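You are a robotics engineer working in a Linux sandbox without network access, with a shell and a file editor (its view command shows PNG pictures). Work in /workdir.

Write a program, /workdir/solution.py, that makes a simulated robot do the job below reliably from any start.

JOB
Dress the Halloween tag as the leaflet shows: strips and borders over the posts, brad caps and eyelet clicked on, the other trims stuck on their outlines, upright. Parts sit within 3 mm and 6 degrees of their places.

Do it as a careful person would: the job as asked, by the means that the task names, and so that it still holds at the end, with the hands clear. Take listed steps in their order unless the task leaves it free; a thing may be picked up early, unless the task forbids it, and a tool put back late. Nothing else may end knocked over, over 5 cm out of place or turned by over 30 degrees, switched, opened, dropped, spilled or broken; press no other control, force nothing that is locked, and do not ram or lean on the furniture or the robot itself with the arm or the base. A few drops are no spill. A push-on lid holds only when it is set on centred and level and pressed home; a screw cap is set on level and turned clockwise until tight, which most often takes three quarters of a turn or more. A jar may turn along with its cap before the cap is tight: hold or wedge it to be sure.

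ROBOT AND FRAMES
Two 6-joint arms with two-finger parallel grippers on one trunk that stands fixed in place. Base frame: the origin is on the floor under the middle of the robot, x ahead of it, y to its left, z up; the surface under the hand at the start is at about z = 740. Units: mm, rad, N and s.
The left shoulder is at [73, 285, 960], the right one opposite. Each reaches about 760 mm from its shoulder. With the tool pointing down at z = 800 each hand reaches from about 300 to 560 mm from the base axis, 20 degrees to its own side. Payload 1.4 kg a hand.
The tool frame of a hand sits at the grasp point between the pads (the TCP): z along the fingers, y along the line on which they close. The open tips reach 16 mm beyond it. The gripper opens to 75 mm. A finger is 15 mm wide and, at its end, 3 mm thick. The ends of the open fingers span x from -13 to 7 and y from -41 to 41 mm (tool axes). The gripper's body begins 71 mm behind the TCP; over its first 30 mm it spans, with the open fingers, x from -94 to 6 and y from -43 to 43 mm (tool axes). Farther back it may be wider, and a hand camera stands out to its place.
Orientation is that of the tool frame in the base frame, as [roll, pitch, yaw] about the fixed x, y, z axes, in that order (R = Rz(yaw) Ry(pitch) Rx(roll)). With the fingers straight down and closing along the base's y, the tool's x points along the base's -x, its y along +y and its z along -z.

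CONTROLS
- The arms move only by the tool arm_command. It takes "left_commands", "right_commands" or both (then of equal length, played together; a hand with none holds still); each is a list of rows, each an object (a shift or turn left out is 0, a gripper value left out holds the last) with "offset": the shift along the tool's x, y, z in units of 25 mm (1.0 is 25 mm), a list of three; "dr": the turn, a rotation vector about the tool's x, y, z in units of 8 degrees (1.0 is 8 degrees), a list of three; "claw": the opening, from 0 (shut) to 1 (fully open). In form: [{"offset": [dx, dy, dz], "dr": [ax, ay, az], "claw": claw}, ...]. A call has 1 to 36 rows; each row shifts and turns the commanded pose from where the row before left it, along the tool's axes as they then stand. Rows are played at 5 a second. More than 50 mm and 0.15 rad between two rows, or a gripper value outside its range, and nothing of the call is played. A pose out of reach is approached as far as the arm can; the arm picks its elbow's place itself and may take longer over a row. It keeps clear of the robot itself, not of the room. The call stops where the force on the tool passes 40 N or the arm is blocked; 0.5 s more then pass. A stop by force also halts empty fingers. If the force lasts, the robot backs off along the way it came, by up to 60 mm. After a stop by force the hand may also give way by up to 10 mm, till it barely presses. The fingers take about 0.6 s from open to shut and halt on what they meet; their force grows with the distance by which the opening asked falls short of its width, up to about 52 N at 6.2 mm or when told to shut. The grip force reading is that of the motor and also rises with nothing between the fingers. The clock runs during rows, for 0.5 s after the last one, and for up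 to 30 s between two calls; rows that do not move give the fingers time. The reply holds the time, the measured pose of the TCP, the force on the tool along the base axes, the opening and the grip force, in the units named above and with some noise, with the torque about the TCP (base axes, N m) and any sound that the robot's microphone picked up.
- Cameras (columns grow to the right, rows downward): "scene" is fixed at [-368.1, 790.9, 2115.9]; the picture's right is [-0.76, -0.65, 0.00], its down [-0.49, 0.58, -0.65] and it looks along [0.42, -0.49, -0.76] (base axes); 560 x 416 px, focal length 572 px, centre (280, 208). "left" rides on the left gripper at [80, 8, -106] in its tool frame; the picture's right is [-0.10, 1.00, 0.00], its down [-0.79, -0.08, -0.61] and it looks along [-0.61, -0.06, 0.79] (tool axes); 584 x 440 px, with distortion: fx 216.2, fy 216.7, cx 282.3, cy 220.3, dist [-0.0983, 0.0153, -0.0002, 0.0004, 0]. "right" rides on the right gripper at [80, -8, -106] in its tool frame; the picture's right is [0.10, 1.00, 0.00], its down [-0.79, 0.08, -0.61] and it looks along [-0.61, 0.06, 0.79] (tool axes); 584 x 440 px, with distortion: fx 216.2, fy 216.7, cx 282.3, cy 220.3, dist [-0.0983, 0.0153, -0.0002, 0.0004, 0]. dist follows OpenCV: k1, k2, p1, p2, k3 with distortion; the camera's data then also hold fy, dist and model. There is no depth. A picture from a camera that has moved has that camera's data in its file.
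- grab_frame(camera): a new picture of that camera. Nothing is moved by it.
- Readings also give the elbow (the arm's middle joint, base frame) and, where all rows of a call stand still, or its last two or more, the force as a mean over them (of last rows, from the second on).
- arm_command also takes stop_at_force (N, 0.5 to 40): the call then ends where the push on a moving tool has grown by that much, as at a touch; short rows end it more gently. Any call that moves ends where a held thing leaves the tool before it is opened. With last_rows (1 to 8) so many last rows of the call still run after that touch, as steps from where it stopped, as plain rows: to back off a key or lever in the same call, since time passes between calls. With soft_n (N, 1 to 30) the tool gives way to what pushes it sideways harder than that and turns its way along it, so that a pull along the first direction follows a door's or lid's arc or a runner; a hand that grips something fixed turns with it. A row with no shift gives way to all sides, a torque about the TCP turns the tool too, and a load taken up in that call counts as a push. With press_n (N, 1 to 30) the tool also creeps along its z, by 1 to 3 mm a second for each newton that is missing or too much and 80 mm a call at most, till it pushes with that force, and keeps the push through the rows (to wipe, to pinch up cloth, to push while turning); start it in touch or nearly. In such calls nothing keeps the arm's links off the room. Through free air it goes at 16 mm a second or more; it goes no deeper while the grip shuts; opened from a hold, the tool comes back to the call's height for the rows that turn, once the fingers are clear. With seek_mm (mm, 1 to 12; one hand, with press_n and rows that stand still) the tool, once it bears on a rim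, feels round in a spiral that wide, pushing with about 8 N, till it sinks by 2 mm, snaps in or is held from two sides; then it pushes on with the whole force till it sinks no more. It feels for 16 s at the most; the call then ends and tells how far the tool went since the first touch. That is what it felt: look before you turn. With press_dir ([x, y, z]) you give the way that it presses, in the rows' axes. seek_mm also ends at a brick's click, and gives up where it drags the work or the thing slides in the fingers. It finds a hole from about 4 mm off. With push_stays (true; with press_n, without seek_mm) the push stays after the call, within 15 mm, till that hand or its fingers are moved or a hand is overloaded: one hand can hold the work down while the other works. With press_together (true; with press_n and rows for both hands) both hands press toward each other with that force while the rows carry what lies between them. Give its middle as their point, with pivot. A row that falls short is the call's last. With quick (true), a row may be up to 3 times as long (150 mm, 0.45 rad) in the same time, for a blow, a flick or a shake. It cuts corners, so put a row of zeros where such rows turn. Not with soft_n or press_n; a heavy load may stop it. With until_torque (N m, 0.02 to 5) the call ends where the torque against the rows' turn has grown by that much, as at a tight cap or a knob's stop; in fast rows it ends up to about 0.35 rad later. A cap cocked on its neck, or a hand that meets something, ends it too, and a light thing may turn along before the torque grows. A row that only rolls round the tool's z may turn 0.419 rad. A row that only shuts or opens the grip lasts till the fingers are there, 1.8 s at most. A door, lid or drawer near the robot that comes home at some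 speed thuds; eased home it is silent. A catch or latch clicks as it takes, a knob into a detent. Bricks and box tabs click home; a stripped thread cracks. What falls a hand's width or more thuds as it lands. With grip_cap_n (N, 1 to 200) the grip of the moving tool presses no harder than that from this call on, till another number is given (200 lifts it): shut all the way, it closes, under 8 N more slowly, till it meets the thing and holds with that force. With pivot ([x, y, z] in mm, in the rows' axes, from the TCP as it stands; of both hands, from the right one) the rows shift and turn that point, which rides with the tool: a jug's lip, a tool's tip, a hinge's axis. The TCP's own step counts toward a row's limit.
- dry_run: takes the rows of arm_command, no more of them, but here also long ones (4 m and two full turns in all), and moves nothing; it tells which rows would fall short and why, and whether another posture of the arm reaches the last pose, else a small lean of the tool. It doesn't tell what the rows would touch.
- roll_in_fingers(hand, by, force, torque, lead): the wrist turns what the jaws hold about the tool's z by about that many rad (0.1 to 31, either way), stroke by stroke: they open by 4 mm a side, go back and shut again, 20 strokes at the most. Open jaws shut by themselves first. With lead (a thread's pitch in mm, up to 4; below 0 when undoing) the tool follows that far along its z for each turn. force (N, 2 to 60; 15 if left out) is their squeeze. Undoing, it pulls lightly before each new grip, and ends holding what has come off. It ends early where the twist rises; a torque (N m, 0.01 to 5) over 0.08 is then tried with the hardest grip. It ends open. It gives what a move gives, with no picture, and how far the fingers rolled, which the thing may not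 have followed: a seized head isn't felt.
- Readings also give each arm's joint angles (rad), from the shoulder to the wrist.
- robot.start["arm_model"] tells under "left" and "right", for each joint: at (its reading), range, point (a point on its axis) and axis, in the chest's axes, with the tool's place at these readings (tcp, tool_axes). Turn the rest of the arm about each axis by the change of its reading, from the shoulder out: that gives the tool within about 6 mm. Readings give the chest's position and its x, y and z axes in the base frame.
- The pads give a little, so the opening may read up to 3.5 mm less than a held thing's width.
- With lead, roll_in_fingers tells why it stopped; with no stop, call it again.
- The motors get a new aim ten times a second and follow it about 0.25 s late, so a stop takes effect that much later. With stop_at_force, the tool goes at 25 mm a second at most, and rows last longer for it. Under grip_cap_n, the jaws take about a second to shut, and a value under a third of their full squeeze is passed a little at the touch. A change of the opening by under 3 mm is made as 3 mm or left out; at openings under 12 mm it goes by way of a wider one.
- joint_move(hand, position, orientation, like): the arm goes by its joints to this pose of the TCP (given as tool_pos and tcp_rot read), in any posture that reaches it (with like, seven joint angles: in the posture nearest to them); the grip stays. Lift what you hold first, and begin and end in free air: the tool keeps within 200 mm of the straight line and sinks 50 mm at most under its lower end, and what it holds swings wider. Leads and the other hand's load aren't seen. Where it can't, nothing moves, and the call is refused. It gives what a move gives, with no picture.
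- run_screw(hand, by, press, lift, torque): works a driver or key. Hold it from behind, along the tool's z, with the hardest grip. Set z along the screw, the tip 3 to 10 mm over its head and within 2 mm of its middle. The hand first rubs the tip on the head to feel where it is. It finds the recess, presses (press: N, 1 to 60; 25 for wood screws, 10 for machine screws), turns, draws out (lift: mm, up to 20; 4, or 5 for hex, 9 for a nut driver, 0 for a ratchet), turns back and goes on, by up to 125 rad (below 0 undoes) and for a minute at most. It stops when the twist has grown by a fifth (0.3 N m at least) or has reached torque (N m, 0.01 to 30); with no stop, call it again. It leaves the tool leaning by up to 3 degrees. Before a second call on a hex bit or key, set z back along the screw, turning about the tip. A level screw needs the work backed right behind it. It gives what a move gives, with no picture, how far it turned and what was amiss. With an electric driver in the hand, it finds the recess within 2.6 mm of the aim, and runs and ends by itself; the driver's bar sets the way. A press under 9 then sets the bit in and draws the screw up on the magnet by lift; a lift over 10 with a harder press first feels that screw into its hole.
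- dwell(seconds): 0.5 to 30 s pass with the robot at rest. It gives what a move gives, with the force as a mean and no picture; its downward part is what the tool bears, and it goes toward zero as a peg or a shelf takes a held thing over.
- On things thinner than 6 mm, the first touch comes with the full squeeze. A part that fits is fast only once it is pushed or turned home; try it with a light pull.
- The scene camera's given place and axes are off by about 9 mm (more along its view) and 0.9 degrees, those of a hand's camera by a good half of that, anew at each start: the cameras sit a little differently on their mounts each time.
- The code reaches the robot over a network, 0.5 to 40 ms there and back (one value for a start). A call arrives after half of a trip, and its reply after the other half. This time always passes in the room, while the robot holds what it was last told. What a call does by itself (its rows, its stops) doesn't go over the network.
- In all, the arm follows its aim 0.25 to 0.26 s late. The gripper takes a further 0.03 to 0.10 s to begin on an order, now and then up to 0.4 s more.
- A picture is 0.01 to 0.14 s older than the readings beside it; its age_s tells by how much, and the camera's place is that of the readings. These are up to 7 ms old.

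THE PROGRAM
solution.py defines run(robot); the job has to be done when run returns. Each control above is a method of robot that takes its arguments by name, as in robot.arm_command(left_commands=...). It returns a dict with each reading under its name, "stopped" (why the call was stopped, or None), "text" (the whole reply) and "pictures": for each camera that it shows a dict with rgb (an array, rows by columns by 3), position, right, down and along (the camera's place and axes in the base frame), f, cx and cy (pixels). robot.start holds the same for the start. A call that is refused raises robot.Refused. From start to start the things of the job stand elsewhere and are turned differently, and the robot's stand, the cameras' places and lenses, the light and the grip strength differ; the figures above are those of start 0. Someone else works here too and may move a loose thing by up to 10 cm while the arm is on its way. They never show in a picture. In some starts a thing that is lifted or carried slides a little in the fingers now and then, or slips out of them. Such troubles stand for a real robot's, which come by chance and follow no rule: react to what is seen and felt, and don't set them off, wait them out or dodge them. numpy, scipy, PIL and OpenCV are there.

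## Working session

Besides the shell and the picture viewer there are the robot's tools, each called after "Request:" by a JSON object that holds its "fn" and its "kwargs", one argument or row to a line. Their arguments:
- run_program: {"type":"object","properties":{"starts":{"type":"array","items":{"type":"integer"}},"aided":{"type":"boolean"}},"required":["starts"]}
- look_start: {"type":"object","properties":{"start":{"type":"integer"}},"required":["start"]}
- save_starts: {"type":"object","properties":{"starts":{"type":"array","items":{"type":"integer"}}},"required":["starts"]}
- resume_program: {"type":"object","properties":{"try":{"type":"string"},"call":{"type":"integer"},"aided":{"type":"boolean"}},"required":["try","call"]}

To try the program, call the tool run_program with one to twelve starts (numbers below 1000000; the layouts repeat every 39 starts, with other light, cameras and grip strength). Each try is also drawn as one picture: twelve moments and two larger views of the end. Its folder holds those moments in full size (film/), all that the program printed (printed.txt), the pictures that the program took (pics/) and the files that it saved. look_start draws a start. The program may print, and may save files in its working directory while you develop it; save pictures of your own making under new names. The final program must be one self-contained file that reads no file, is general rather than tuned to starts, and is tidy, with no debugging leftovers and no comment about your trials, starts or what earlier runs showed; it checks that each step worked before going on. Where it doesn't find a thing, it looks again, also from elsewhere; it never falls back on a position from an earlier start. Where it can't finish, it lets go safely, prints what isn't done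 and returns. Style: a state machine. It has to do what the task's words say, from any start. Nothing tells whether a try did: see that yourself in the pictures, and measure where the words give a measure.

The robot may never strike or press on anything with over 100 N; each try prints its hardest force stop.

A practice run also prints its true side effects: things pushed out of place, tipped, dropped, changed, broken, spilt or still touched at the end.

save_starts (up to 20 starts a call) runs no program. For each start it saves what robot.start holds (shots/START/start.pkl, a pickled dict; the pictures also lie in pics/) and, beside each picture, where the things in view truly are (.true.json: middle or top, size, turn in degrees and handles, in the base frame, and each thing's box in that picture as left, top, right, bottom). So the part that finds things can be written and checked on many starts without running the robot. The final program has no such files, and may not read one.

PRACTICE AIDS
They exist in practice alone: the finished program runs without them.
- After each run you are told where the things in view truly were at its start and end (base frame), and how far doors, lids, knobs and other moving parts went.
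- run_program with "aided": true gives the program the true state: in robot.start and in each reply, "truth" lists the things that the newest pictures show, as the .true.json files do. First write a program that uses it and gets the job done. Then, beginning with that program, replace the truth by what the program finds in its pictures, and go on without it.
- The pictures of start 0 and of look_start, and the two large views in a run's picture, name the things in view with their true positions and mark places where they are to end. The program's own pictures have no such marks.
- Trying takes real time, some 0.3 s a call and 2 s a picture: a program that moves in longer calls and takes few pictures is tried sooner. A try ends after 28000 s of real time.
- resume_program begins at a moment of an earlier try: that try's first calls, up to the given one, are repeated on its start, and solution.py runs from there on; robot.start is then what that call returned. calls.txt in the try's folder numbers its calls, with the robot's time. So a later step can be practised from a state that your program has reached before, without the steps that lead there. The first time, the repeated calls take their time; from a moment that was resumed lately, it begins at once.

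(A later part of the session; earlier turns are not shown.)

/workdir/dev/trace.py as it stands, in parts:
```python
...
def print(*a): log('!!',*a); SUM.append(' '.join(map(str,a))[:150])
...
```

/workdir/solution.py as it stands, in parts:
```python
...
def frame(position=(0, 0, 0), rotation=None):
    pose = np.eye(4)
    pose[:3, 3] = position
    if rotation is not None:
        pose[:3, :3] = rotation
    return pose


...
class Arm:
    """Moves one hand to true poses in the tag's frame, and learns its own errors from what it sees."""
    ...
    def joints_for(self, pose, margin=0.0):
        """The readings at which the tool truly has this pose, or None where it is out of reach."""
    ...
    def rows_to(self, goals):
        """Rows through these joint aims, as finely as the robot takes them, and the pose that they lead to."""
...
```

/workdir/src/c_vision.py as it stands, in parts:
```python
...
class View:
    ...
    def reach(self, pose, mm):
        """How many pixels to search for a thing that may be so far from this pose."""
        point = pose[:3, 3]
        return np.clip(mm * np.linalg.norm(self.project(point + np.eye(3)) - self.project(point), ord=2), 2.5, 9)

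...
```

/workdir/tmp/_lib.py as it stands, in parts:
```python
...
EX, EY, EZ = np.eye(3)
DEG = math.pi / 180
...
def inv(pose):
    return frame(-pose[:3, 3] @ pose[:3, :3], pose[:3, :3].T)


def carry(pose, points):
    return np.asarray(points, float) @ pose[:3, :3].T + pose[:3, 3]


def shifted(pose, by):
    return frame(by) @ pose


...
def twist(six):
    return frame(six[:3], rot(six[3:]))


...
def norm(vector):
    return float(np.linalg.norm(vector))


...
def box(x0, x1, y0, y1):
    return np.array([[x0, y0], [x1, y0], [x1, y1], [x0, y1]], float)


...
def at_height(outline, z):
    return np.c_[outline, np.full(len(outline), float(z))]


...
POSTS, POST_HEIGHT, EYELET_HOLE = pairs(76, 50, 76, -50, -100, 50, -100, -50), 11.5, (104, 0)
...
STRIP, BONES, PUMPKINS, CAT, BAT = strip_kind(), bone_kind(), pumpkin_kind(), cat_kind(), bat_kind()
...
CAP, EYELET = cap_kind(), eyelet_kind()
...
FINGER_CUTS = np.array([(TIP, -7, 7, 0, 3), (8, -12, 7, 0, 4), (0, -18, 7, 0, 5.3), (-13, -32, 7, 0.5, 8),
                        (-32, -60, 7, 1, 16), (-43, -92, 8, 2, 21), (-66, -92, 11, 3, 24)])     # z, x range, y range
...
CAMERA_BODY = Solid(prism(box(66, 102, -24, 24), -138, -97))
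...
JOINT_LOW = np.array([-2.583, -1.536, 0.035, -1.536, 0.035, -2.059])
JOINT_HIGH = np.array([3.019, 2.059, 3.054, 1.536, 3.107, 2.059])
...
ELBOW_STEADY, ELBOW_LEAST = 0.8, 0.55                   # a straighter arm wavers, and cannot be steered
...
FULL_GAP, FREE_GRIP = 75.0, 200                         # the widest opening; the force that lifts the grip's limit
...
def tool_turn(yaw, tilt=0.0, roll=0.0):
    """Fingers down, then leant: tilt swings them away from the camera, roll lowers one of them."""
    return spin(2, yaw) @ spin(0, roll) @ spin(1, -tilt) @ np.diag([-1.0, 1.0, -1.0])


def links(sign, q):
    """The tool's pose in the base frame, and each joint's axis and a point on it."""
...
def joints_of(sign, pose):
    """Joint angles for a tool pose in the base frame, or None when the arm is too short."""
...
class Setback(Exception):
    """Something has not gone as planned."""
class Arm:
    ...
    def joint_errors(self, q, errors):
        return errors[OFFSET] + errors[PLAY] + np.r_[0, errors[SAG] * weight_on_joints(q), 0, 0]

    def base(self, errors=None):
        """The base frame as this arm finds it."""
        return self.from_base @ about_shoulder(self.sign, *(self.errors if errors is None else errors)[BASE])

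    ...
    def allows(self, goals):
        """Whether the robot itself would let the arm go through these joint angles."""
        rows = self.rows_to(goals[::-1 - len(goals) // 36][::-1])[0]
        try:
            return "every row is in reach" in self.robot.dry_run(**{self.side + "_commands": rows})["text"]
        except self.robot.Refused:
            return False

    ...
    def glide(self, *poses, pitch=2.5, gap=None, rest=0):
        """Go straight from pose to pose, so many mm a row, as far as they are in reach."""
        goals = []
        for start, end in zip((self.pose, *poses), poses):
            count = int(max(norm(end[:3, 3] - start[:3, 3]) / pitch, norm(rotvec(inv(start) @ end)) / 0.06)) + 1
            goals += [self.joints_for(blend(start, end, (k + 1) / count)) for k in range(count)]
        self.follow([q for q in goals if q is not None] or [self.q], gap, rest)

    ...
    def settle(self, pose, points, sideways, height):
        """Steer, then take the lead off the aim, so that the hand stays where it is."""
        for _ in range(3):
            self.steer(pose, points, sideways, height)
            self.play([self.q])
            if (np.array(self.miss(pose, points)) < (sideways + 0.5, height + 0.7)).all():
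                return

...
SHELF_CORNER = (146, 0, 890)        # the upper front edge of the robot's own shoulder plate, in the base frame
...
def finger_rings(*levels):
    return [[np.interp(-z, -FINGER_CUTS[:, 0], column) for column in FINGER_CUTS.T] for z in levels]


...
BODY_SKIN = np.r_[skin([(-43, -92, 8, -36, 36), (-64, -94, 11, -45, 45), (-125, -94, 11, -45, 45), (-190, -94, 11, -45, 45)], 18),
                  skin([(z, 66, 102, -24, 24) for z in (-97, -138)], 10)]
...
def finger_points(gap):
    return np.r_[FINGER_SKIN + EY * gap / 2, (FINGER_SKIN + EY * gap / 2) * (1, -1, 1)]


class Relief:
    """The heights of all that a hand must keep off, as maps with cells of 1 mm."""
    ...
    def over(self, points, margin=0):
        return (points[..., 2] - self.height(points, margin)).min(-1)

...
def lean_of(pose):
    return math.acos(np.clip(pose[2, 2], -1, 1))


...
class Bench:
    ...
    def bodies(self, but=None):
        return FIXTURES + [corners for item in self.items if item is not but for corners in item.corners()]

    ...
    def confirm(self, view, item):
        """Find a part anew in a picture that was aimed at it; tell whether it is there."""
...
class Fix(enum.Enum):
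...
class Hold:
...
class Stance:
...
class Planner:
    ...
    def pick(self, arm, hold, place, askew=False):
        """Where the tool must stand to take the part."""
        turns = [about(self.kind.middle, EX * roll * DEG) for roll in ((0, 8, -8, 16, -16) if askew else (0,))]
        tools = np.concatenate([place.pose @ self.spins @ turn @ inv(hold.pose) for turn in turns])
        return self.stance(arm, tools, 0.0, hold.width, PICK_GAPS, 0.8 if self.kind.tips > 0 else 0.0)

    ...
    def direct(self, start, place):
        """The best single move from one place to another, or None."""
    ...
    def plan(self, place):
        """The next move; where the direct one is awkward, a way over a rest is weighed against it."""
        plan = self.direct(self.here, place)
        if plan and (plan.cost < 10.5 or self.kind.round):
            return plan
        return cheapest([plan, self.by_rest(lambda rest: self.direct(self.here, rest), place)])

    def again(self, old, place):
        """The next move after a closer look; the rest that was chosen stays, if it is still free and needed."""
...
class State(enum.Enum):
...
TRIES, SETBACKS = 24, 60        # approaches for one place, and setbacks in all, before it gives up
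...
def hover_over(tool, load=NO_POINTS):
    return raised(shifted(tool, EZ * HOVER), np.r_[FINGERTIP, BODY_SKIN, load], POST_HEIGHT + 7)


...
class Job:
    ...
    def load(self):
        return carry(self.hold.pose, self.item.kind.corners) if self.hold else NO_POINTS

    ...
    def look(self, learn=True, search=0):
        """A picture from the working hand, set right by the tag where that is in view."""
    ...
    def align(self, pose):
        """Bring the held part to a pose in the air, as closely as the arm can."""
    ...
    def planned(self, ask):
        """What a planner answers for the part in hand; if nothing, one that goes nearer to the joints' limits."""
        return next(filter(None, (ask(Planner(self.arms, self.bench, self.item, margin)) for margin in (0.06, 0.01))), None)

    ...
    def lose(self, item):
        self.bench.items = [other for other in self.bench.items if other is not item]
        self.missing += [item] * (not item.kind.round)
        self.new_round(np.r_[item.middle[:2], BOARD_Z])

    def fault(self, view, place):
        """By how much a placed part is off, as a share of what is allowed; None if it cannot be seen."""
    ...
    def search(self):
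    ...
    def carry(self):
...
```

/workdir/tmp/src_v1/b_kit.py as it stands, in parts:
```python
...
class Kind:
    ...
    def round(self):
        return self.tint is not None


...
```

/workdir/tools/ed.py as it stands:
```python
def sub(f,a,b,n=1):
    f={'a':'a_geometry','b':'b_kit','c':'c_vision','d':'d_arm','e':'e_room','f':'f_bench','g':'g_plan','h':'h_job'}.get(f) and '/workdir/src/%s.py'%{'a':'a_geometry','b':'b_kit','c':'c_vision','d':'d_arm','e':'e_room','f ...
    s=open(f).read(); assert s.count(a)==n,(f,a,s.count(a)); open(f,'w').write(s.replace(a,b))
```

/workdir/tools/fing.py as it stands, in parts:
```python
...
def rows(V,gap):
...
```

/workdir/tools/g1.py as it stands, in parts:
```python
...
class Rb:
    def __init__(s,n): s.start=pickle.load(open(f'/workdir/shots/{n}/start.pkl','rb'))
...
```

```bash
cd /workdir/tools && cat > p9.py <<'EOF'
from lib import *
import re
out=pickle.load(open('/workdir/runs/044_start0/probe.pkl','rb'))
pts=np.r_[finger_points(30)[::3],BODY_SKIN]
print(out[3][-1])
for side,y,yaw,tilt,xs,t in out:
    R=tool_turn(yaw*DEG,tilt*DEG); P=pts@R.T+(0,y,762)
    low=P[P[:,2]<890]; lim=146+5-low[:,0].min()
    m=re.search(r'short: ((?:rows? )?[\d, ]+).*?\(row (\d+): ([^;)]*)',t)
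    if 'every row' in t: r='ok to %d'%xs[-1]
    elif m: k=int(m.group(2))-6; r='x %s %s'%(xs[k] if k>=0 else 'path%d'%k,m.group(3)[-22:])
    else: r=t[:80]
    print(side[0],y,yaw,tilt,'from %d'%xs[0],r,'| model %.0f'%lim,end='\n' if False else ' ;; ')
EOF
python p9.py | sed 's/ ;; /\n/g' | sed 's/meet the robot.s body/BODY/' | awk '{printf "%s%s", $0, (NR%3==0?"\n":"   ||   ")}'
```

```text
left hand would fall short: row 4, 5, 6, 7, 8, 9, 10, 11, 12, 13, 14, 15, 16, 17, 18, 19, 20, 21, 22, 23, 24, 25, 26, 27, 28, 29, 30, 31, 32, 33, 34 (row 4: the arm would meet the other arm; short by 46.0 mm and 0.349 rad; no clear posture reaches the last pose from here)   ||   l -200 -180 -15 from 300 x path-3 uld meet the other arm | model 274   ||   l -200 -180 10 from 240 x path-3 uld meet the other arm | model 234
l -200 -135 10 from 240 x path-3 uld meet the other arm | model 240   ||   l -200 -135 35 from 300 x path-2 uld meet the other arm | model 212   ||   l -200 -90 10 from 234 x path-3 uld meet the other arm | model 196
l -200 -90 35 from 300 x path-2 uld meet the other arm | model 196   ||   l -200 -45 10 from 234 x path-3 uld meet the other arm | model 256   ||   l -200 -45 35 from 300 x path-2 uld meet the other arm | model 283
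l -200 0 10 from 240 x path-3 uld meet the other arm | model 275   ||   l -200 0 35 from 300 x path-3 uld meet the other arm | model 314   ||   l -200 45 -15 from 300 x path-2 uld meet the other arm | model 220
l -200 45 10 from 240 x path-3 uld meet the other arm | model 256   ||   l -100 -180 -15 from 300 x 276.0  BODY | model 274   ||   l -100 -180 10 from 276 x 240.0  BODY | model 234
l -100 -180 35 from 168 x path-1  BODY | model 202   ||   l -100 -135 -15 from 300 x path-2 uld meet the other arm | model 270   ||   l -100 -135 10 from 300 x 294.0 uld meet the other arm | model 240
l -100 -135 35 from 300 x 234.0  BODY | model 212   ||   l -100 -90 -15 from 228 x path-3 uld meet the other arm | model 196   ||   l -100 -90 10 from 300 x 300.0 uld meet the other arm | model 196
l -100 -90 35 from 300 x 222.0  BODY | model 196   ||   l -100 -45 -15 from 228 x path-3 uld meet the other arm | model 220   ||   l -100 -45 10 from 300 x 288.0 uld meet the other arm | model 256
l -100 -45 35 from 300 x 270.0  BODY | model 283   ||   l -100 0 -15 from 300 x 156.0  BODY | model 224   ||   l -100 0 10 from 300 x 270.0  BODY | model 275
l -100 0 35 from 300 x path-1  BODY | model 314   ||   l -100 45 -15 from 300 x 198.0  BODY | model 220   ||   l -100 45 10 from 300 x 246.0  BODY | model 256
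l 0 -180 -15 from 294 x 276.0  BODY | model 274   ||   l 0 -180 10 from 222 x path-1  BODY | model 234   ||   l 0 -135 -15 from 300 x 276.0  BODY | model 270
l 0 -135 10 from 300 x 258.0  BODY | model 240   ||   l 0 -135 35 from 300 x 234.0  BODY | model 212   ||   l 0 -90 -15 from 300 x 222.0  BODY | model 196
l 0 -90 10 from 300 x 222.0  BODY | model 196   ||   l 0 -90 35 from 300 x 222.0  BODY | model 196   ||   l 0 -45 -15 from 300 x 198.0  BODY | model 220
l 0 -45 10 from 300 x 240.0  BODY | model 256   ||   l 0 -45 35 from 300 x 270.0  BODY | model 283   ||   l 0 0 -15 from 300 x 156.0  BODY | model 224
l 0 0 10 from 300 x 270.0  BODY | model 275   ||   l 0 0 35 from 300 x path-1  BODY | model 314   ||   l 0 45 -15 from 300 x 198.0  BODY | model 220
l 0 45 10 from 300 x 246.0  BODY | model 256   ||   l 0 45 35 from 300 x 282.0  BODY | model 283   ||   l 100 -180 -15 from 240 x path-2  BODY | model 274
l 100 -180 10 from 174 x path-2  BODY | model 234   ||   l 100 -135 -15 from 300 x 276.0  BODY | model 270   ||   l 100 -135 10 from 300 x 258.0  BODY | model 240
l 100 -135 35 from 300 x 234.0  BODY | model 212   ||   l 100 -90 -15 from 300 x 222.0  BODY | model 196   ||   l 100 -90 10 from 300 x 222.0  BODY | model 196
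l 100 -90 35 from 300 x 222.0  BODY | model 196   ||   l 100 -45 -15 from 300 x 198.0  BODY | model 220   ||   l 100 -45 10 from 300 x 240.0  BODY | model 256
l 100 -45 35 from 300 x 270.0  BODY | model 283   ||   l 100 0 -15 from 300 x 156.0  BODY | model 224   ||   l 100 0 10 from 300 x 270.0  BODY | model 275
l 100 0 35 from 300 x path-1  BODY | model 314   ||   l 100 45 -15 from 300 x 198.0  BODY | model 220   ||   l 100 45 10 from 300 x 246.0  BODY | model 256
l 100 45 35 from 300 x 282.0  BODY | model 283   ||   l 200 -135 -15 from 300 x 276.0  BODY | model 270   ||   l 200 -135 10 from 300 x 258.0  BODY | model 240
l 200 -135 35 from 156 x path-1  BODY | model 212   ||   l 200 -90 -15 from 300 x 222.0  BODY | model 196   ||   l 200 -90 10 from 300 x 222.0  BODY | model 196
l 200 -90 35 from 300 x 222.0  BODY | model 196   ||   l 200 -45 -15 from 300 x 198.0  BODY | model 220   ||   l 200 -45 10 from 300 x 240.0  BODY | model 256
l 200 -45 35 from 300 x 270.0  BODY | model 283   ||   l 200 0 -15 from 300 x 156.0  BODY | model 224   ||   l 200 0 10 from 300 x 270.0  BODY | model 275
l 200 0 35 from 300 x 300.0  BODY | model 314   ||   l 200 45 -15 from 300 x 198.0  BODY | model 220   ||   l 200 45 10 from 300 x 252.0  BODY | model 256
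l 200 45 35 from 300 x 282.0  BODY | model 283   ||   l 200 90 -15 from 300 x 222.0  BODY | model 196   ||   l 200 90 10 from 300 ok to 228 | model 196
r -200 -90 -15 from 300 x 222.0  BODY | model 196   ||   r -200 -90 10 from 300 ok to 228 | model 196   ||   r -200 -45 -15 from 300 x 198.0  BODY | model 220
r -200 -45 10 from 300 x 246.0  BODY | model 256   ||   r -200 -45 35 from 300 x 282.0  BODY | model 283   ||   r -200 0 -15 from 300 x 156.0  BODY | model 224
r -200 0 10 from 300 x 270.0  BODY | model 275   ||   r -200 0 35 from 300 x 300.0  BODY | model 314   ||   r -200 45 -15 from 300 x 198.0  BODY | model 220
r -200 45 10 from 300 x 240.0  BODY | model 256   ||   r -200 45 35 from 300 x 270.0  BODY | model 283   ||   r -200 90 -15 from 300 x 222.0  BODY | model 196
r -200 90 10 from 300 x 222.0  BODY | model 196   ||   r -200 90 35 from 300 x 222.0  BODY | model 196   ||   r -200 135 -15 from 300 x 276.0  BODY | model 270
r -200 135 10 from 300 x 258.0  BODY | model 240   ||   r -200 135 35 from 156 x path-1  BODY | model 212   ||   r -100 -180 -15 from 240 x path-3 uld meet the other arm | model 274
r -100 -180 10 from 174 x path-3 uld meet the other arm | model 234   ||   r -100 -45 -15 from 300 x 198.0  BODY | model 220   ||   r -100 -45 10 from 300 x 246.0  BODY | model 256
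r -100 -45 35 from 300 x path-2 uld meet the other arm | model 283   ||   r -100 0 -15 from 300 x 270.0 uld meet the other arm | model 224   ||   r -100 0 10 from 300 x 270.0  BODY | model 275
r -100 0 35 from 300 x path-1 uld meet the other arm | model 314   ||   r -100 45 -15 from 300 x path-1 uld meet the other arm | model 220   ||   r -100 45 10 from 300 x 300.0 uld meet the other arm | model 256
r -100 45 35 from 300 x 270.0  BODY | model 283   ||   r -100 90 -15 from 300 x path-3 uld meet the other arm | model 196   ||   r -100 90 10 from 300 x path-1 uld meet the other arm | model 196
r -100 90 35 from 300 x 222.0  BODY | model 196   ||   r -100 135 -15 from 300 x path-2 uld meet the other arm | model 270   ||   r -100 135 10 from 300 x 300.0 uld meet the other arm | model 240
r -100 135 35 from 300 x 234.0  BODY | model 212   ||   r 0 -180 -15 from 294 x path-3 uld meet the other arm | model 274   ||   r 0 -180 10 from 222 x path-3 uld meet the other arm | model 234
r 0 -45 -15 from 300 x path-1 uld meet the other arm | model 220   ||   r 0 -45 10 from 300 x path-2 uld meet the other arm | model 256   ||   r 0 -45 35 from 300 x path-3 uld meet the other arm | model 283
r 0 0 -15 from 300 x path-2 uld meet the other arm | model 224   ||   r 0 0 10 from 300 x path-3 uld meet the other arm | model 275   ||   r 0 0 35 from 300 x path-2 uld meet the other arm | model 314
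r 0 45 -15 from 300 x path-2 uld meet the other arm | model 220   ||   r 0 45 10 from 300 x path-3 uld meet the other arm | model 256   ||   r 0 45 35 from 300 x path-2 uld meet the other arm | model 283
r 0 90 -15 from 300 x path-3 uld meet the other arm | model 196   ||   r 0 90 10 from 300 x path-3 uld meet the other arm | model 196   ||   r 0 90 35 from 300 x path-1 uld meet the other arm | model 196
r 0 135 -15 from 300 x path-3 uld meet the other arm | model 270   ||   r 0 135 10 from 300 x path-3 uld meet the other arm | model 240   ||   r 0 135 35 from 300 x path-1 uld meet the other arm | model 212
r 100 -180 -15 from 300 x path-4 uld meet the other arm | model 274   ||   r 100 -180 10 from 276 x path-3 uld meet the other arm | model 234   ||   r 100 -180 35 from 168 x path-3 uld meet the other arm | model 202
r 100 -45 -15 from 300 x path-2 uld meet the other arm | model 220   ||   r 100 -45 10 from 300 x path-3 uld meet the other arm | model 256   ||   r 100 0 -15 from 300 x path-2 uld meet the other arm | model 224
r 100 0 10 from 300 x path-3 uld meet the other arm | model 275   ||   r 100 0 35 from 300 x path-3 uld meet the other arm | model 314   ||   r 100 45 -15 from 228 x path-3 uld meet the other arm | model 220
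r 100 45 10 from 300 x path-3 uld meet the other arm | model 256   ||   r 100 45 35 from 300 x path-3 uld meet the other arm | model 283   ||   r 100 90 -15 from 228 x path-4 uld meet the other arm | model 196
r 100 90 10 from 300 x path-3 uld meet the other arm | model 196   ||   r 100 90 35 from 300 x path-3 uld meet the other arm | model 196   ||   r 100 135 -15 from 300 x path-3 uld meet the other arm | model 270
r 100 135 10 from 300 x path-3 uld meet the other arm | model 240   ||   r 100 135 35 from 300 x path-3 uld meet the other arm | model 212   ||   r 200 -180 -15 from 300 x path-4 uld meet the other arm | model 274
r 200 -180 10 from 240 x path-4 uld meet the other arm | model 234   ||   r 200 -45 -15 from 300 x path-3 uld meet the other arm | model 220   ||   r 200 -45 10 from 240 x path-3 uld meet the other arm | model 256
r 200 0 10 from 240 x path-3 uld meet the other arm | model 275   ||   r 200 0 35 from 300 x path-4 uld meet the other arm | model 314   ||   r 200 45 10 from 234 x path-3 uld meet the other arm | model 256
r 200 45 35 from 300 x path-3 uld meet the other arm | model 283   ||   r 200 90 10 from 234 x path-4 uld meet the other arm | model 196   ||   r 200 90 35 from 300 x path-3 uld meet the other arm | model 196
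r 200 135 10 from 240 x path-4 uld meet the other arm | model 240   ||   r 200 135 35 from 300 x path-3 uld meet the other arm | model 212   ||   
```

View /workdir/start0/pics/000_scene.png

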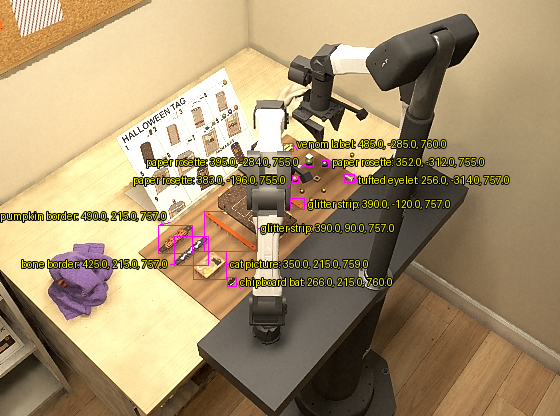

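```bash
cd /workdir && cat > dev/p9.py <<'EOF'


import re,pickle
def run(robot):
    out=[]
    arm=Arm(robot,'left'); arm.errors*=0; arm.from_base=np.eye(4)
    for z in (750,765,780,800,830,870):
        for yaw in (22,0,-22,-45,-67,-90,-112,-135,-157,-180):
            for tilt in (-33,-17,0,16,34,48):
                R=tool_turn(yaw*DEG,tilt*DEG)
                xs=np.arange(330,150,-6.0)
                for y in (100,0,-60):
                    qs=[arm.joints_for(frame((x,y,z),R),0.01) for x in xs]
                    ok=[k for k,q in enumerate(qs) if q is not None]
                    if len(ok)>20: break
                if len(ok)<5: continue
                run_=[ok[0]]
                for k in ok[1:]:
                    if k==run_[-1]+1: run_.append(k)
                    else: break
                goals=list(np.linspace(arm.q,qs[run_[0]],7)[1:])+[qs[k] for k in run_[1:]]
                try: t=robot.dry_run(left_commands=arm.rows_to(goals)[0])['text']
                except robot.Refused as e: t='REF '+str(e)
                out.append((z,y,yaw,tilt,xs[run_],t))
    pickle.dump(out,open('probe.pkl','wb')); print(len(out))
EOF
cat src/*.py dev/p9.py > solution.py
```

```text
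(no output)
```

Request:
{"fn": "run_program", "kwargs": {
  "starts": [0]
}}

```text
start 0: the program ran to its end; ended at 13 s after 345 calls; force stops 0; side effects: none; picture: runs/045_start0/film.png
truly, at the start (base frame, mm): glitter strip middle [390.0, 90.0, 757.0], turned -90.0 degrees; glitter strip middle [390.0, -120.0, 757.0], turned -90.0 degrees; pumpkin border middle [490.0, 215.0, 757.0], turned -90.0 degrees; bone border middle [425.0, 215.0, 757.0], turned -90.0 degrees; cat picture middle [350.0, 215.0, 759.0], turned -90.0 degrees; poison label middle [485.0, -205.0, 760.0], turned -90.0 degrees; venom label middle [485.0, -285.0, 760.0], turned -90.0 degrees; paper rosette middle [383.0, -196.0, 755.0], turned -39.0 degrees; paper rosette middle [352.0, -312.0, 755.0], turned -60.0 degrees; paper rosette middle [395.0, -284.0, 755.0], turned -72.0 degrees; chipboard bat middle [266.0, 215.0, 760.0], turned -90.0 degrees; brad cap middle [284.0, -222.0, 754.0], turned 178.0 degrees; brad cap middle [287.0, -164.0, 754.0], turned 36.0 degrees; brad cap middle [333.0, -174.0, 754.0], turned 35.0 degrees; brad cap middle [313.0, -414.0, 746.0], turned 134.0 degrees; tufted eyelet middle [256.0, -314.0, 757.0], turned -168.0 degrees
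truly, at the end (base frame, mm): glitter strip middle [390.0, 90.0, 757.0], turned -90.0 degrees; glitter strip middle [390.0, -120.0, 757.0], turned -90.0 degrees; pumpkin border middle [490.0, 215.0, 757.0], turned -90.0 degrees; bone border middle [425.0, 215.0, 757.0], turned -90.0 degrees; cat picture middle [350.0, 215.0, 759.0], turned -90.0 degrees; poison label middle [485.0, -205.0, 760.0], turned -90.0 degrees; venom label middle [485.0, -285.0, 760.0], turned -90.0 degrees; paper rosette middle [383.0, -196.0, 755.0], turned -39.0 degrees; paper rosette middle [352.0, -312.0, 755.0], turned -60.0 degrees; paper rosette middle [395.0, -284.0, 755.0], turned -72.0 degrees; chipboard bat middle [266.0, 215.0, 760.0], turned -90.0 degrees; brad cap middle [284.0, -222.0, 754.0], turned 178.0 degrees; brad cap middle [287.0, -164.0, 754.0], turned 36.0 degrees; brad cap middle [333.0, -174.0, 754.0], turned 35.0 degrees; brad cap middle [313.0, -414.0, 746.0], turned 134.0 degrees; tufted eyelet middle [256.0, -314.0, 757.0], turned -168.0 degrees
345
```

```bash
cd /workdir/tools && cat > p10.py <<'EOF'
from lib import *
import re
out=pickle.load(open('/workdir/runs/045_start0/probe.pkl','rb'))
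D={}
for z,y,yaw,tilt,xs,t in out:
    m=re.search(r'short: ((?:rows? )?[\d, ]+).*?\(row (\d+): ([^;)]*)',t)
    if 'every row' in t: r=('<',xs[-1])
    elif m and 'body' in m.group(3): k=int(m.group(2))-6; r=('=',xs[k]+3) if k>0 else ('>',xs[0])
    else: r=('?',0)
    D[z,yaw,tilt]=r
pickle.dump(D,open('/workdir/tmp/plate.pkl','wb'))
if __name__=='__main__':
  for tilt in (-33,-17,0,16,34,48):
    print('tilt',tilt)
    for z in (750,765,780,800,830,870):
        print('  z',z,' '.join('%s%3d'%D.get((z,yaw,tilt),(' ',0)) for yaw in (22,0,-22,-45,-67,-90,-112,-135,-157,-180)))
EOF
python p10.py
```

```text
tilt -33
  z 750 =165 <156 =165 =189 =207 =225 =237 =279 =303 >312
  z 765 =171 <156 =171 =189 =213 =225 =249 =273 =297 =309
  z 780 =177 =159 =177 =195 =207 =225 =261 =279 =291 =297
  z 800 =189 =171 =189 =201 =207 =225 =261 =285 =291 =297
  z 830 =189 =177 =189 =201 =207 =225 =261 =285 =291 =291
  z 870 =183 =171    0    0    0 =201 =201 =201 =189 =177
tilt -17
  z 750 =177 <156 =177 =201 =213 =225 =255 =273 =279 =279
  z 765 =177 =159 =177 =201 =213 =225 =261 =279 =285 =279
  z 780 =183 =165 =183 =201 =213 =225 =261 =279 =285 =279
  z 800 =183 =171 =183 =201 =213 =225 =261 =279 =285 =273
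  z 830 =189 =171 =189 =195 =207 =225 =255 =279 =285 =267
  z 870 =189 =171 =189 =195 =201 =201 =201 =195 =183 =171
tilt 0
  z 750 =249 =249 =243 =225 =219 =225 =255 =273 =273 =255
  z 765 =189 =165 =189 =207 =219 =225 =255 =273 =273 =255
  z 780 =189 =171 =189 =207 =219 =225 =255 =273 =273 =255
  z 800 =189 =171 =189 =207 =219 =225 =255 =273 =273 =255
  z 830 =183 =165 =189 =201 =213 =213 =225 =231 =219 =207
  z 870 =183 =165 =183 =195 =201 =201 =201 =195 =183 =171
tilt 16
  z 750 =291 =291 =285 =255 =231 =225 =249 =255 =255 >234
  z 765 =291 =291 =285 =255 =231 =225 =249 =255 =255 >234
  z 780 =267 =279 =267 =243 =231 =225 =249 =255 =255 >234
  z 800 =207 =183 =207 =219 =231 =225 =231 =237 =231 =213
  z 830 =195 =177 =195 =207 =213 =213 =219 =213 =207 =189
  z 870 =177 =165 =177 =195 =201 =201 =201 =195 =189 =171
tilt 34
  z 750 =309 =315 =303 =267 =237 =225 =237 =237 =231    0
  z 765 =309 =315 =303 =267 =237 =225 =237 =237 =225    0
  z 780 =309 =315 =303 =267 =237 =225 =231 =225 =213    0
  z 800 =309 =315 =303 =267 =237 =225 =219 =219 =201    0
  z 830 =207 =189 =207 =219 =219 =219 =207 =207 =195    0
  z 870 =177 =159 =177 =189 =201 =201 =201 =195 =189    0
tilt 48
  z 750 =285 =291 =285 =249 =237 =225 =225 =219 =207    0
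  z 765 =315 =321 =303 =273 =237 =225 =225 =219 =201    0
  z 780 =315 =321 =309 =273 =237 =225 =219 =213 =195    0
  z 800 =315 =321 =309 =273 =237 =225 =213 =207 =189    0
  z 830 =315 =321 =309 =273 =231 =219 =207 =201 =189    0
  z 870 =171 =159 =171 =207 =195 =201 =201 =195 =189    0
```

```bash
cd /workdir/tools && cat > p11.py <<'EOF'
from lib import *
D=pickle.load(open('/workdir/tmp/plate.pkl','rb'))
def hull(h): return np.concatenate([at_height(box(x0,x1,-h-y,h+y),z) for z,x0,x1,_,y in [[z,*(np.interp(-z,-FINGER_CUTS[:,0],c) for c in FINGER_CUTS.T[1:])] for z in range(15,-140,-8)]]+[CAMERA_BODY.corners])
H=hull(37.5)
for Z1 in (850,858,866):
  r=[]
  for (z,yaw,tilt),(k,x) in D.items():
    if k!='=': continue
    P=H@tool_turn(yaw*DEG,tilt*DEG).T+(0,0,z); low=P[P[:,2]<Z1]
    r.append((z,yaw,tilt,x-(160-low[:,0].min() if len(low) else 0)))
  r=np.array(r); e=r[r[:,0]<850,3]; print(Z1,np.percentile(e,[0,5,25,50,75,95,100]))
  if Z1==858: print(r[(r[:,0]<850)&((r[:,3]>10)|(r[:,3]<-25))].astype(int).tolist())
EOF
python p11.py
```

```text
850 [-48.75 -24.71  -8.78   0.4    3.63   8.3   16.2 ]
858 [-109.8   -24.86   -9.94   -1.45    2.91    4.67    8.35]
[[750, 22, 48, -42], [750, 0, 48, -39], [750, -22, 48, -42], [750, -45, 48, -48], [750, -112, -33, -36], [750, -135, -33, -31], [765, -135, -33, -37], [765, -157, -33, -26], [780, -135, -33, -31], [780, -157, -33, -32], [830, 22, 34, -90], [830, 0, 34, -109], [830, -22, 34, -90], [830, -45, 34, -56]]
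866 [-109.8   -41.87  -14.24   -3.11    1.06    3.73    6.31]
```

```bash
cd /workdir && cp -r src tmp/src_bak4 && grep -n "board_hue" -A8 src/c_vision.py | head -40; cat > tmp/ed1.py <<'EOF'
from ed import sub
# --- the robot's own plate
sub('b','''def finger_shape(gap):''','''def finger_rings(*levels):
    return [[np.interp(-z, -FINGER_CUTS[:, 0], column) for column in FINGER_CUTS.T] for z in levels]


HAND_HULL = np.concatenate([CAMERA_BODY.corners, *(at_height(box(x0, x1, -20 - y, 20 + y), z) for z in range(15, -140, -8)
                                                   for _, x0, x1, _, y in finger_rings(z))])


def finger_shape(gap):''')
sub('e','''def finger_rings(*levels):
    return [[np.interp(-z, -FINGER_CUTS[:, 0], column) for column in FINGER_CUTS.T] for z in levels]


''','')
sub('e','''SHELF_CORNER = (146, 0, 890)        # the upper front edge of the robot's own shoulder plate, in the base frame
''','')
sub('e','def __init__(self, bodies, base=None):','def __init__(self, bodies):')
sub('e','''        if base is not None:
            shelf = carry(base, SHELF_CORNER)
            heights[x < shelf[0]] = np.maximum(heights[x < shelf[0]], shelf[2])
''','')
sub('d','''FINGERTIP = np''','''PLATE_FRONT, PLATE_TOP = 164.0, 858.0                   # what the robot keeps clear round the plate that bears its arms
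FINGERTIP = np''')
sub('d','''def weight_on_joints(q):''','''def meets_plate(tool, margin):
    """Whether a hand with this pose in the base frame comes within the margin of the robot's plate."""
    hull = carry(tool, HAND_HULL)
    return ((hull[:, 0] < PLATE_FRONT + margin) & (hull[:, 2] < PLATE_TOP)).any()


def weight_on_joints(q):''')
sub('d','''        q = joints_of(self.sign, inv(self.base()) @ pose)
        if q is None:
            return None
        q = q - self.joint_errors(q, self.errors)
        within = (q > JOINT_LOW + margin).all() and (q < JOINT_HIGH - margin).all() and q[2] > ELBOW_LEAST - 0.15 + 2 * margin
        return q if within else None
''','''        tool = inv(self.base()) @ pose
        q = joints_of(self.sign, tool)
        if q is None:
            return None
        q = q - self.joint_errors(q, self.errors)
        if (q < JOINT_LOW + margin).any() or (q > JOINT_HIGH - margin).any() or q[2] < ELBOW_LEAST - 0.15 + 2 * margin:
            return None
        if tool[0, 3] < 380 and (meets_plate(tool, 200 * margin - 12) or meets_plate(links(self.sign, q)[0], 200 * margin)):
            return None
        return q
''')
sub('d','''    def rows_to(self, goals):''','''    def rows_to(self, goals, gap=None):''')
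sub('d','''            pose = pose @ twist(step)
        return rows, pose''','''            pose = pose @ twist(step)
        if gap is not None:
            rows[0]["claw"] = float(np.clip(gap / FULL_GAP, 0, 1))
        return rows, pose''')
sub('d','def allows(self, goals):','def allows(self, goals, gap):')
sub('d','[::-1])[0]\n        try','[::-1], gap)[0]\n        try')
sub('d','''self.rows_to(steps[:36]), steps[:36][-1], steps[36:]
            if gap is not None:
                rows[0]["claw"] = float(np.clip(gap / FULL_GAP, 0, 1))
''','''self.rows_to(steps[:36], gap), steps[:36][-1], steps[36:]
''')
sub('g','Relief(bench.bodies(but=item), arms[0].base())','Relief(bench.bodies(but=item))')
sub('h','Relief(self.bench.bodies(but=self.hold and self.item), arm.base())','Relief(self.bench.bodies(but=self.hold and self.item))')
sub('h','arm.allows(goals)','arm.allows(goals, gap)')
sub('h','Relief(self.bench.bodies(), self.arm.base())','Relief(self.bench.bodies())')
sub('h','Relief(self.bench.bodies(), arm.base())','Relief(self.bench.bodies())')
sub('h','''        relief = Relief(self.bench.bodies(), old.arm.base())
''','''        relief = Relief(self.bench.bodies())
''')
# --- seek
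sub('f','ground.over(carry(guess, kind.filling))) < (12','ground.over(carry(guess, kind.filling * 0.9))) < (12')
# --- put
sub('g','2.0 * (lenient and place.fix is Fix.GLUE)','2.0 * lenient')
# --- states
sub('h','''    GRIP = "take it and see how it sits in the fingers"
''','''    REACH = "bring the open fingers round it"
    GRIP = "take it and see how it sits in the fingers"
''')
sub('h','''STICKING = 10.0         # N to press a trim on
''','''STICKING = 10.0         # N to press a trim on
FIRM_SQUEEZE = 48.0     # N on a part that only needs pressing home
''')
sub('h','''    # -- the states
''','''    def to_redo(self, fault, limit):
        """Whether the part is to be taken again; if it is over the limit but still within bounds, only where that is easy."""
        if fault is None or fault > 1:
            return True
        return fault > limit and self.place.tries < TRIES // 2 and self.planned(lambda planner: planner.direct(planner.here, self.place))

    def seated(self):
        """Whether the part stands in its hole or on its post."""
        place, pose = self.place, self.item.pose
        return place.fix is Fix.CLICK and norm((pose - place.pose)[:2, 3]) < 3.5 and lean_of(pose) < 25 * DEG

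    def set_down(self):
        """Lower the part in hand onto whatever is under it, and let go."""
        arm = self.arm
        room = Relief(self.bench.bodies(but=self.item)).over(carry(arm.pose, np.r_[self.load(), finger_points(round(arm.gap))]))
        arm.glide(shifted(arm.pose, -EZ * room))
        self.item.pose, self.hold = arm.pose @ self.hold.pose, None
        arm.grip(arm.gap + 9)
        arm.glide(hover_over(arm.pose))

    # -- the states
''')
sub('h','''        if not self.bench.confirm(self.look(), item) or item.kind is not self.place.kind:
''','''        view = self.look()
        found = self.seated() and self.fault(view, self.place) is not None or self.bench.confirm(view, item)
        if not found or item.kind is not self.place.kind:
''')
sub('h','return State.GRIP if plan.arm is old.arm','return State.REACH if plan.arm is old.arm')
sub('h','''    def grip(self):
        arm, item, tool, hold = self.arm, self.item, self.plan.pick.tool, self.plan.hold
''','''    def reach(self):
        arm, tool, hold = self.arm, self.plan.pick.tool, self.plan.hold
''')
sub('h','''        arm.settle(tool, pads, 1.5, 0.8)
        slip = (tool[:3, 3] - arm.pose[:3, 3]) @ tool[:3, :3] * (1, 0, 1)
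        arm.grip(0, item.kind.squeeze)
''','''        arm.settle(tool, pads, 1.5, 0.8)
        self.plan = replace(self.plan, pick=replace(self.plan.pick, tool=tool))
        return State.GRIP

    def grip(self):
        arm, item, tool, hold = self.arm, self.item, self.plan.pick.tool, self.plan.hold
        slip = (tool[:3, 3] - arm.pose[:3, 3]) @ tool[:3, :3] * (1, 0, 1)
        arm.grip(0, FIRM_SQUEEZE if self.seated() else item.kind.squeeze)
''')
sub('h','''        self.hold = Hold(shifted(hold.pose, slip), hold.width)
''','''        self.hold, arm.snapped = Hold(shifted(hold.pose, slip), hold.width), False
        if self.seated():
            self.plan, self.goal, self.opening = replace(self.plan, place=self.place), self.place.pose, self.plan.pick.gap
            return State.CLICK
''')
sub('h','''        self.opening += 5 * (self.item.kind is CAT)       # a finger may rest against the bone border, which is fast by then
''','''        self.opening += 3 * (self.item.kind is CAT)       # a finger may rest against the bone border, which is fast by then
''')
sub('h','''        top, arm.snapped = 0.0 if kind is EYELET else POST_HEIGHT, False
''','''        top, depths = (0.0, (1.0, 0.5)) if kind is EYELET else (POST_HEIGHT, (3.0, 2.0))
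''')
sub('h','''            for pressed in (False, True):''','''            for pressed, depth in enumerate(depths):''')
sub('h','< top - (2.0 if pressed else 3.0):','< top - depth:')
sub('h','''        if not self.arm.snapped:
            raise Setback(f"the {self.item.kind.name} does not click")
        return State.RELEASE
''','''        return State.RELEASE
''')
sub('h','''            self.align(shifted(self.goal, EZ * 1.2))
''','''            self.align(shifted(self.goal, EZ * 1.2))
            arm.settle(shifted(self.goal, EZ * 1.2) @ inv(self.hold.pose), carry(self.hold.pose, self.item.kind.anchors), 0.7, 1.0)
''')
sub('h','''            self.plan = replace(self.plan, hold=hold, pick=Stance(0, tool, self.opening))
            return State.GRIP
''','''            self.plan = replace(self.plan, hold=hold, pick=Stance(0, tool, self.opening))
            arm.glide(shifted(arm.pose, EZ * (tool - arm.pose)[2, 3]))
            return State.GRIP
''')
sub('h','''        place.item, item.placed = item, True
        return State.CHECK if place.fix is Fix.POSTS else State.CHOOSE
''','''        if place.fix is Fix.CLICK and not arm.snapped:
            print(f"The {item.kind.name} has not clicked; taking it anew where it stands.")
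            self.bench.failed[item.kind].append(self.goal @ inv(hold.pose))
            item.pose = shifted(place.pose, EZ * 2.5)
            return State.CHOOSE
        place.item, item.placed = item, True
        return State.CHECK if place.fix is Fix.POSTS else State.CHOOSE
''')
sub('h','if (self.fault(self.look(), self.place) or 0) > 0.85:','if self.to_redo(self.fault(self.look(), self.place) or 0, 0.85):')
sub('h','if fault is None or fault > (0.72 if place.fix is Fix.GLUE and place.tries < 6 else 0.85):','if self.to_redo(fault, 0.72 if place.fix is Fix.GLUE and place.tries < 6 else 0.85):')
sub('h','''        if plan is None:
            return State.FINISH
''','''        if plan is None:
            self.set_down()
            self.lose(self.item)
            return State.CHOOSE
''')
sub('h','''        for place, found in faults.items():
            if place.fix is Fix.GLUE and (not found or np.mean(found) > 0.9):
                print(f"The {place.kind.name} has moved; taking it again.")
                place.item.placed, place.item = False, None
''','''        for place, found in faults.items():
            self.place, self.item = place, place.item
            if place.fix is Fix.GLUE and self.to_redo(np.mean(found) if found else None, 0.9):
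                print(f"The {place.kind.name} has moved; taking it again.")
                place.item.placed, place.item = False, None
''')
sub('h','''        for arm in self.arms:
            with contextlib.suppress(Setback, self.robot.Refused):
                if self.hold and arm is self.arm:
                    room = Relief(self.bench.bodies(but=self.item)).over(carry(arm.pose, np.r_[self.load(), FINGERTIP]))
                    arm.glide(shifted(arm.pose, -EZ * room))
                    arm.grip(self.hold.width + 8)
                    self.hold = None
                    arm.glide(hover_over(arm.pose))
''','''        if self.hold:
            with contextlib.suppress(Setback, self.robot.Refused):
                self.set_down()
''')
EOF
PYTHONPATH=tools python tmp/ed1.py && grep -n "base())" src/*.py tools/g1.py
```

```text
255:    def board_hue(self):
256-        points = BOARD_SPOTS[self.sees(BOARD_SPOTS, 3.0)]
257-        return np.median(-np.diff(np.log(self.sample(self.project(points)) + 12)), 0) if len(points) > 20 else BOARD_HUE
258-
259-    def likeness(self, image, hue):
260-        """How far each cell of a section has this hue, from -1 to 1."""
261:        chroma, along = -np.diff(image) - self.board_hue, unit(hue) / norm(hue)
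262-        return np.float32(np.clip((chroma @ along - 1.3 * abs(chroma @ (along[::-1] * (1, -1))) - 0.22) / 0.15, -1, 1))
263-
264-    def patches(self, known):
265-        """Small patches of each hue, off the bodies known to have it: the hue and a point on the line of sight."""
266-        plane, step, found = flat(0, -130, 0), 2.5, []
267-        image, seen = self.section(plane, 480, step)
268-        for hue, bodies in known.items():
269-            free = cv2.dilate(self.shadow(plane, len(image), step, bodies), np.ones((3, 3))) == 0
src/d_arm.py:149:        tool = inv(self.base()) @ pose
```

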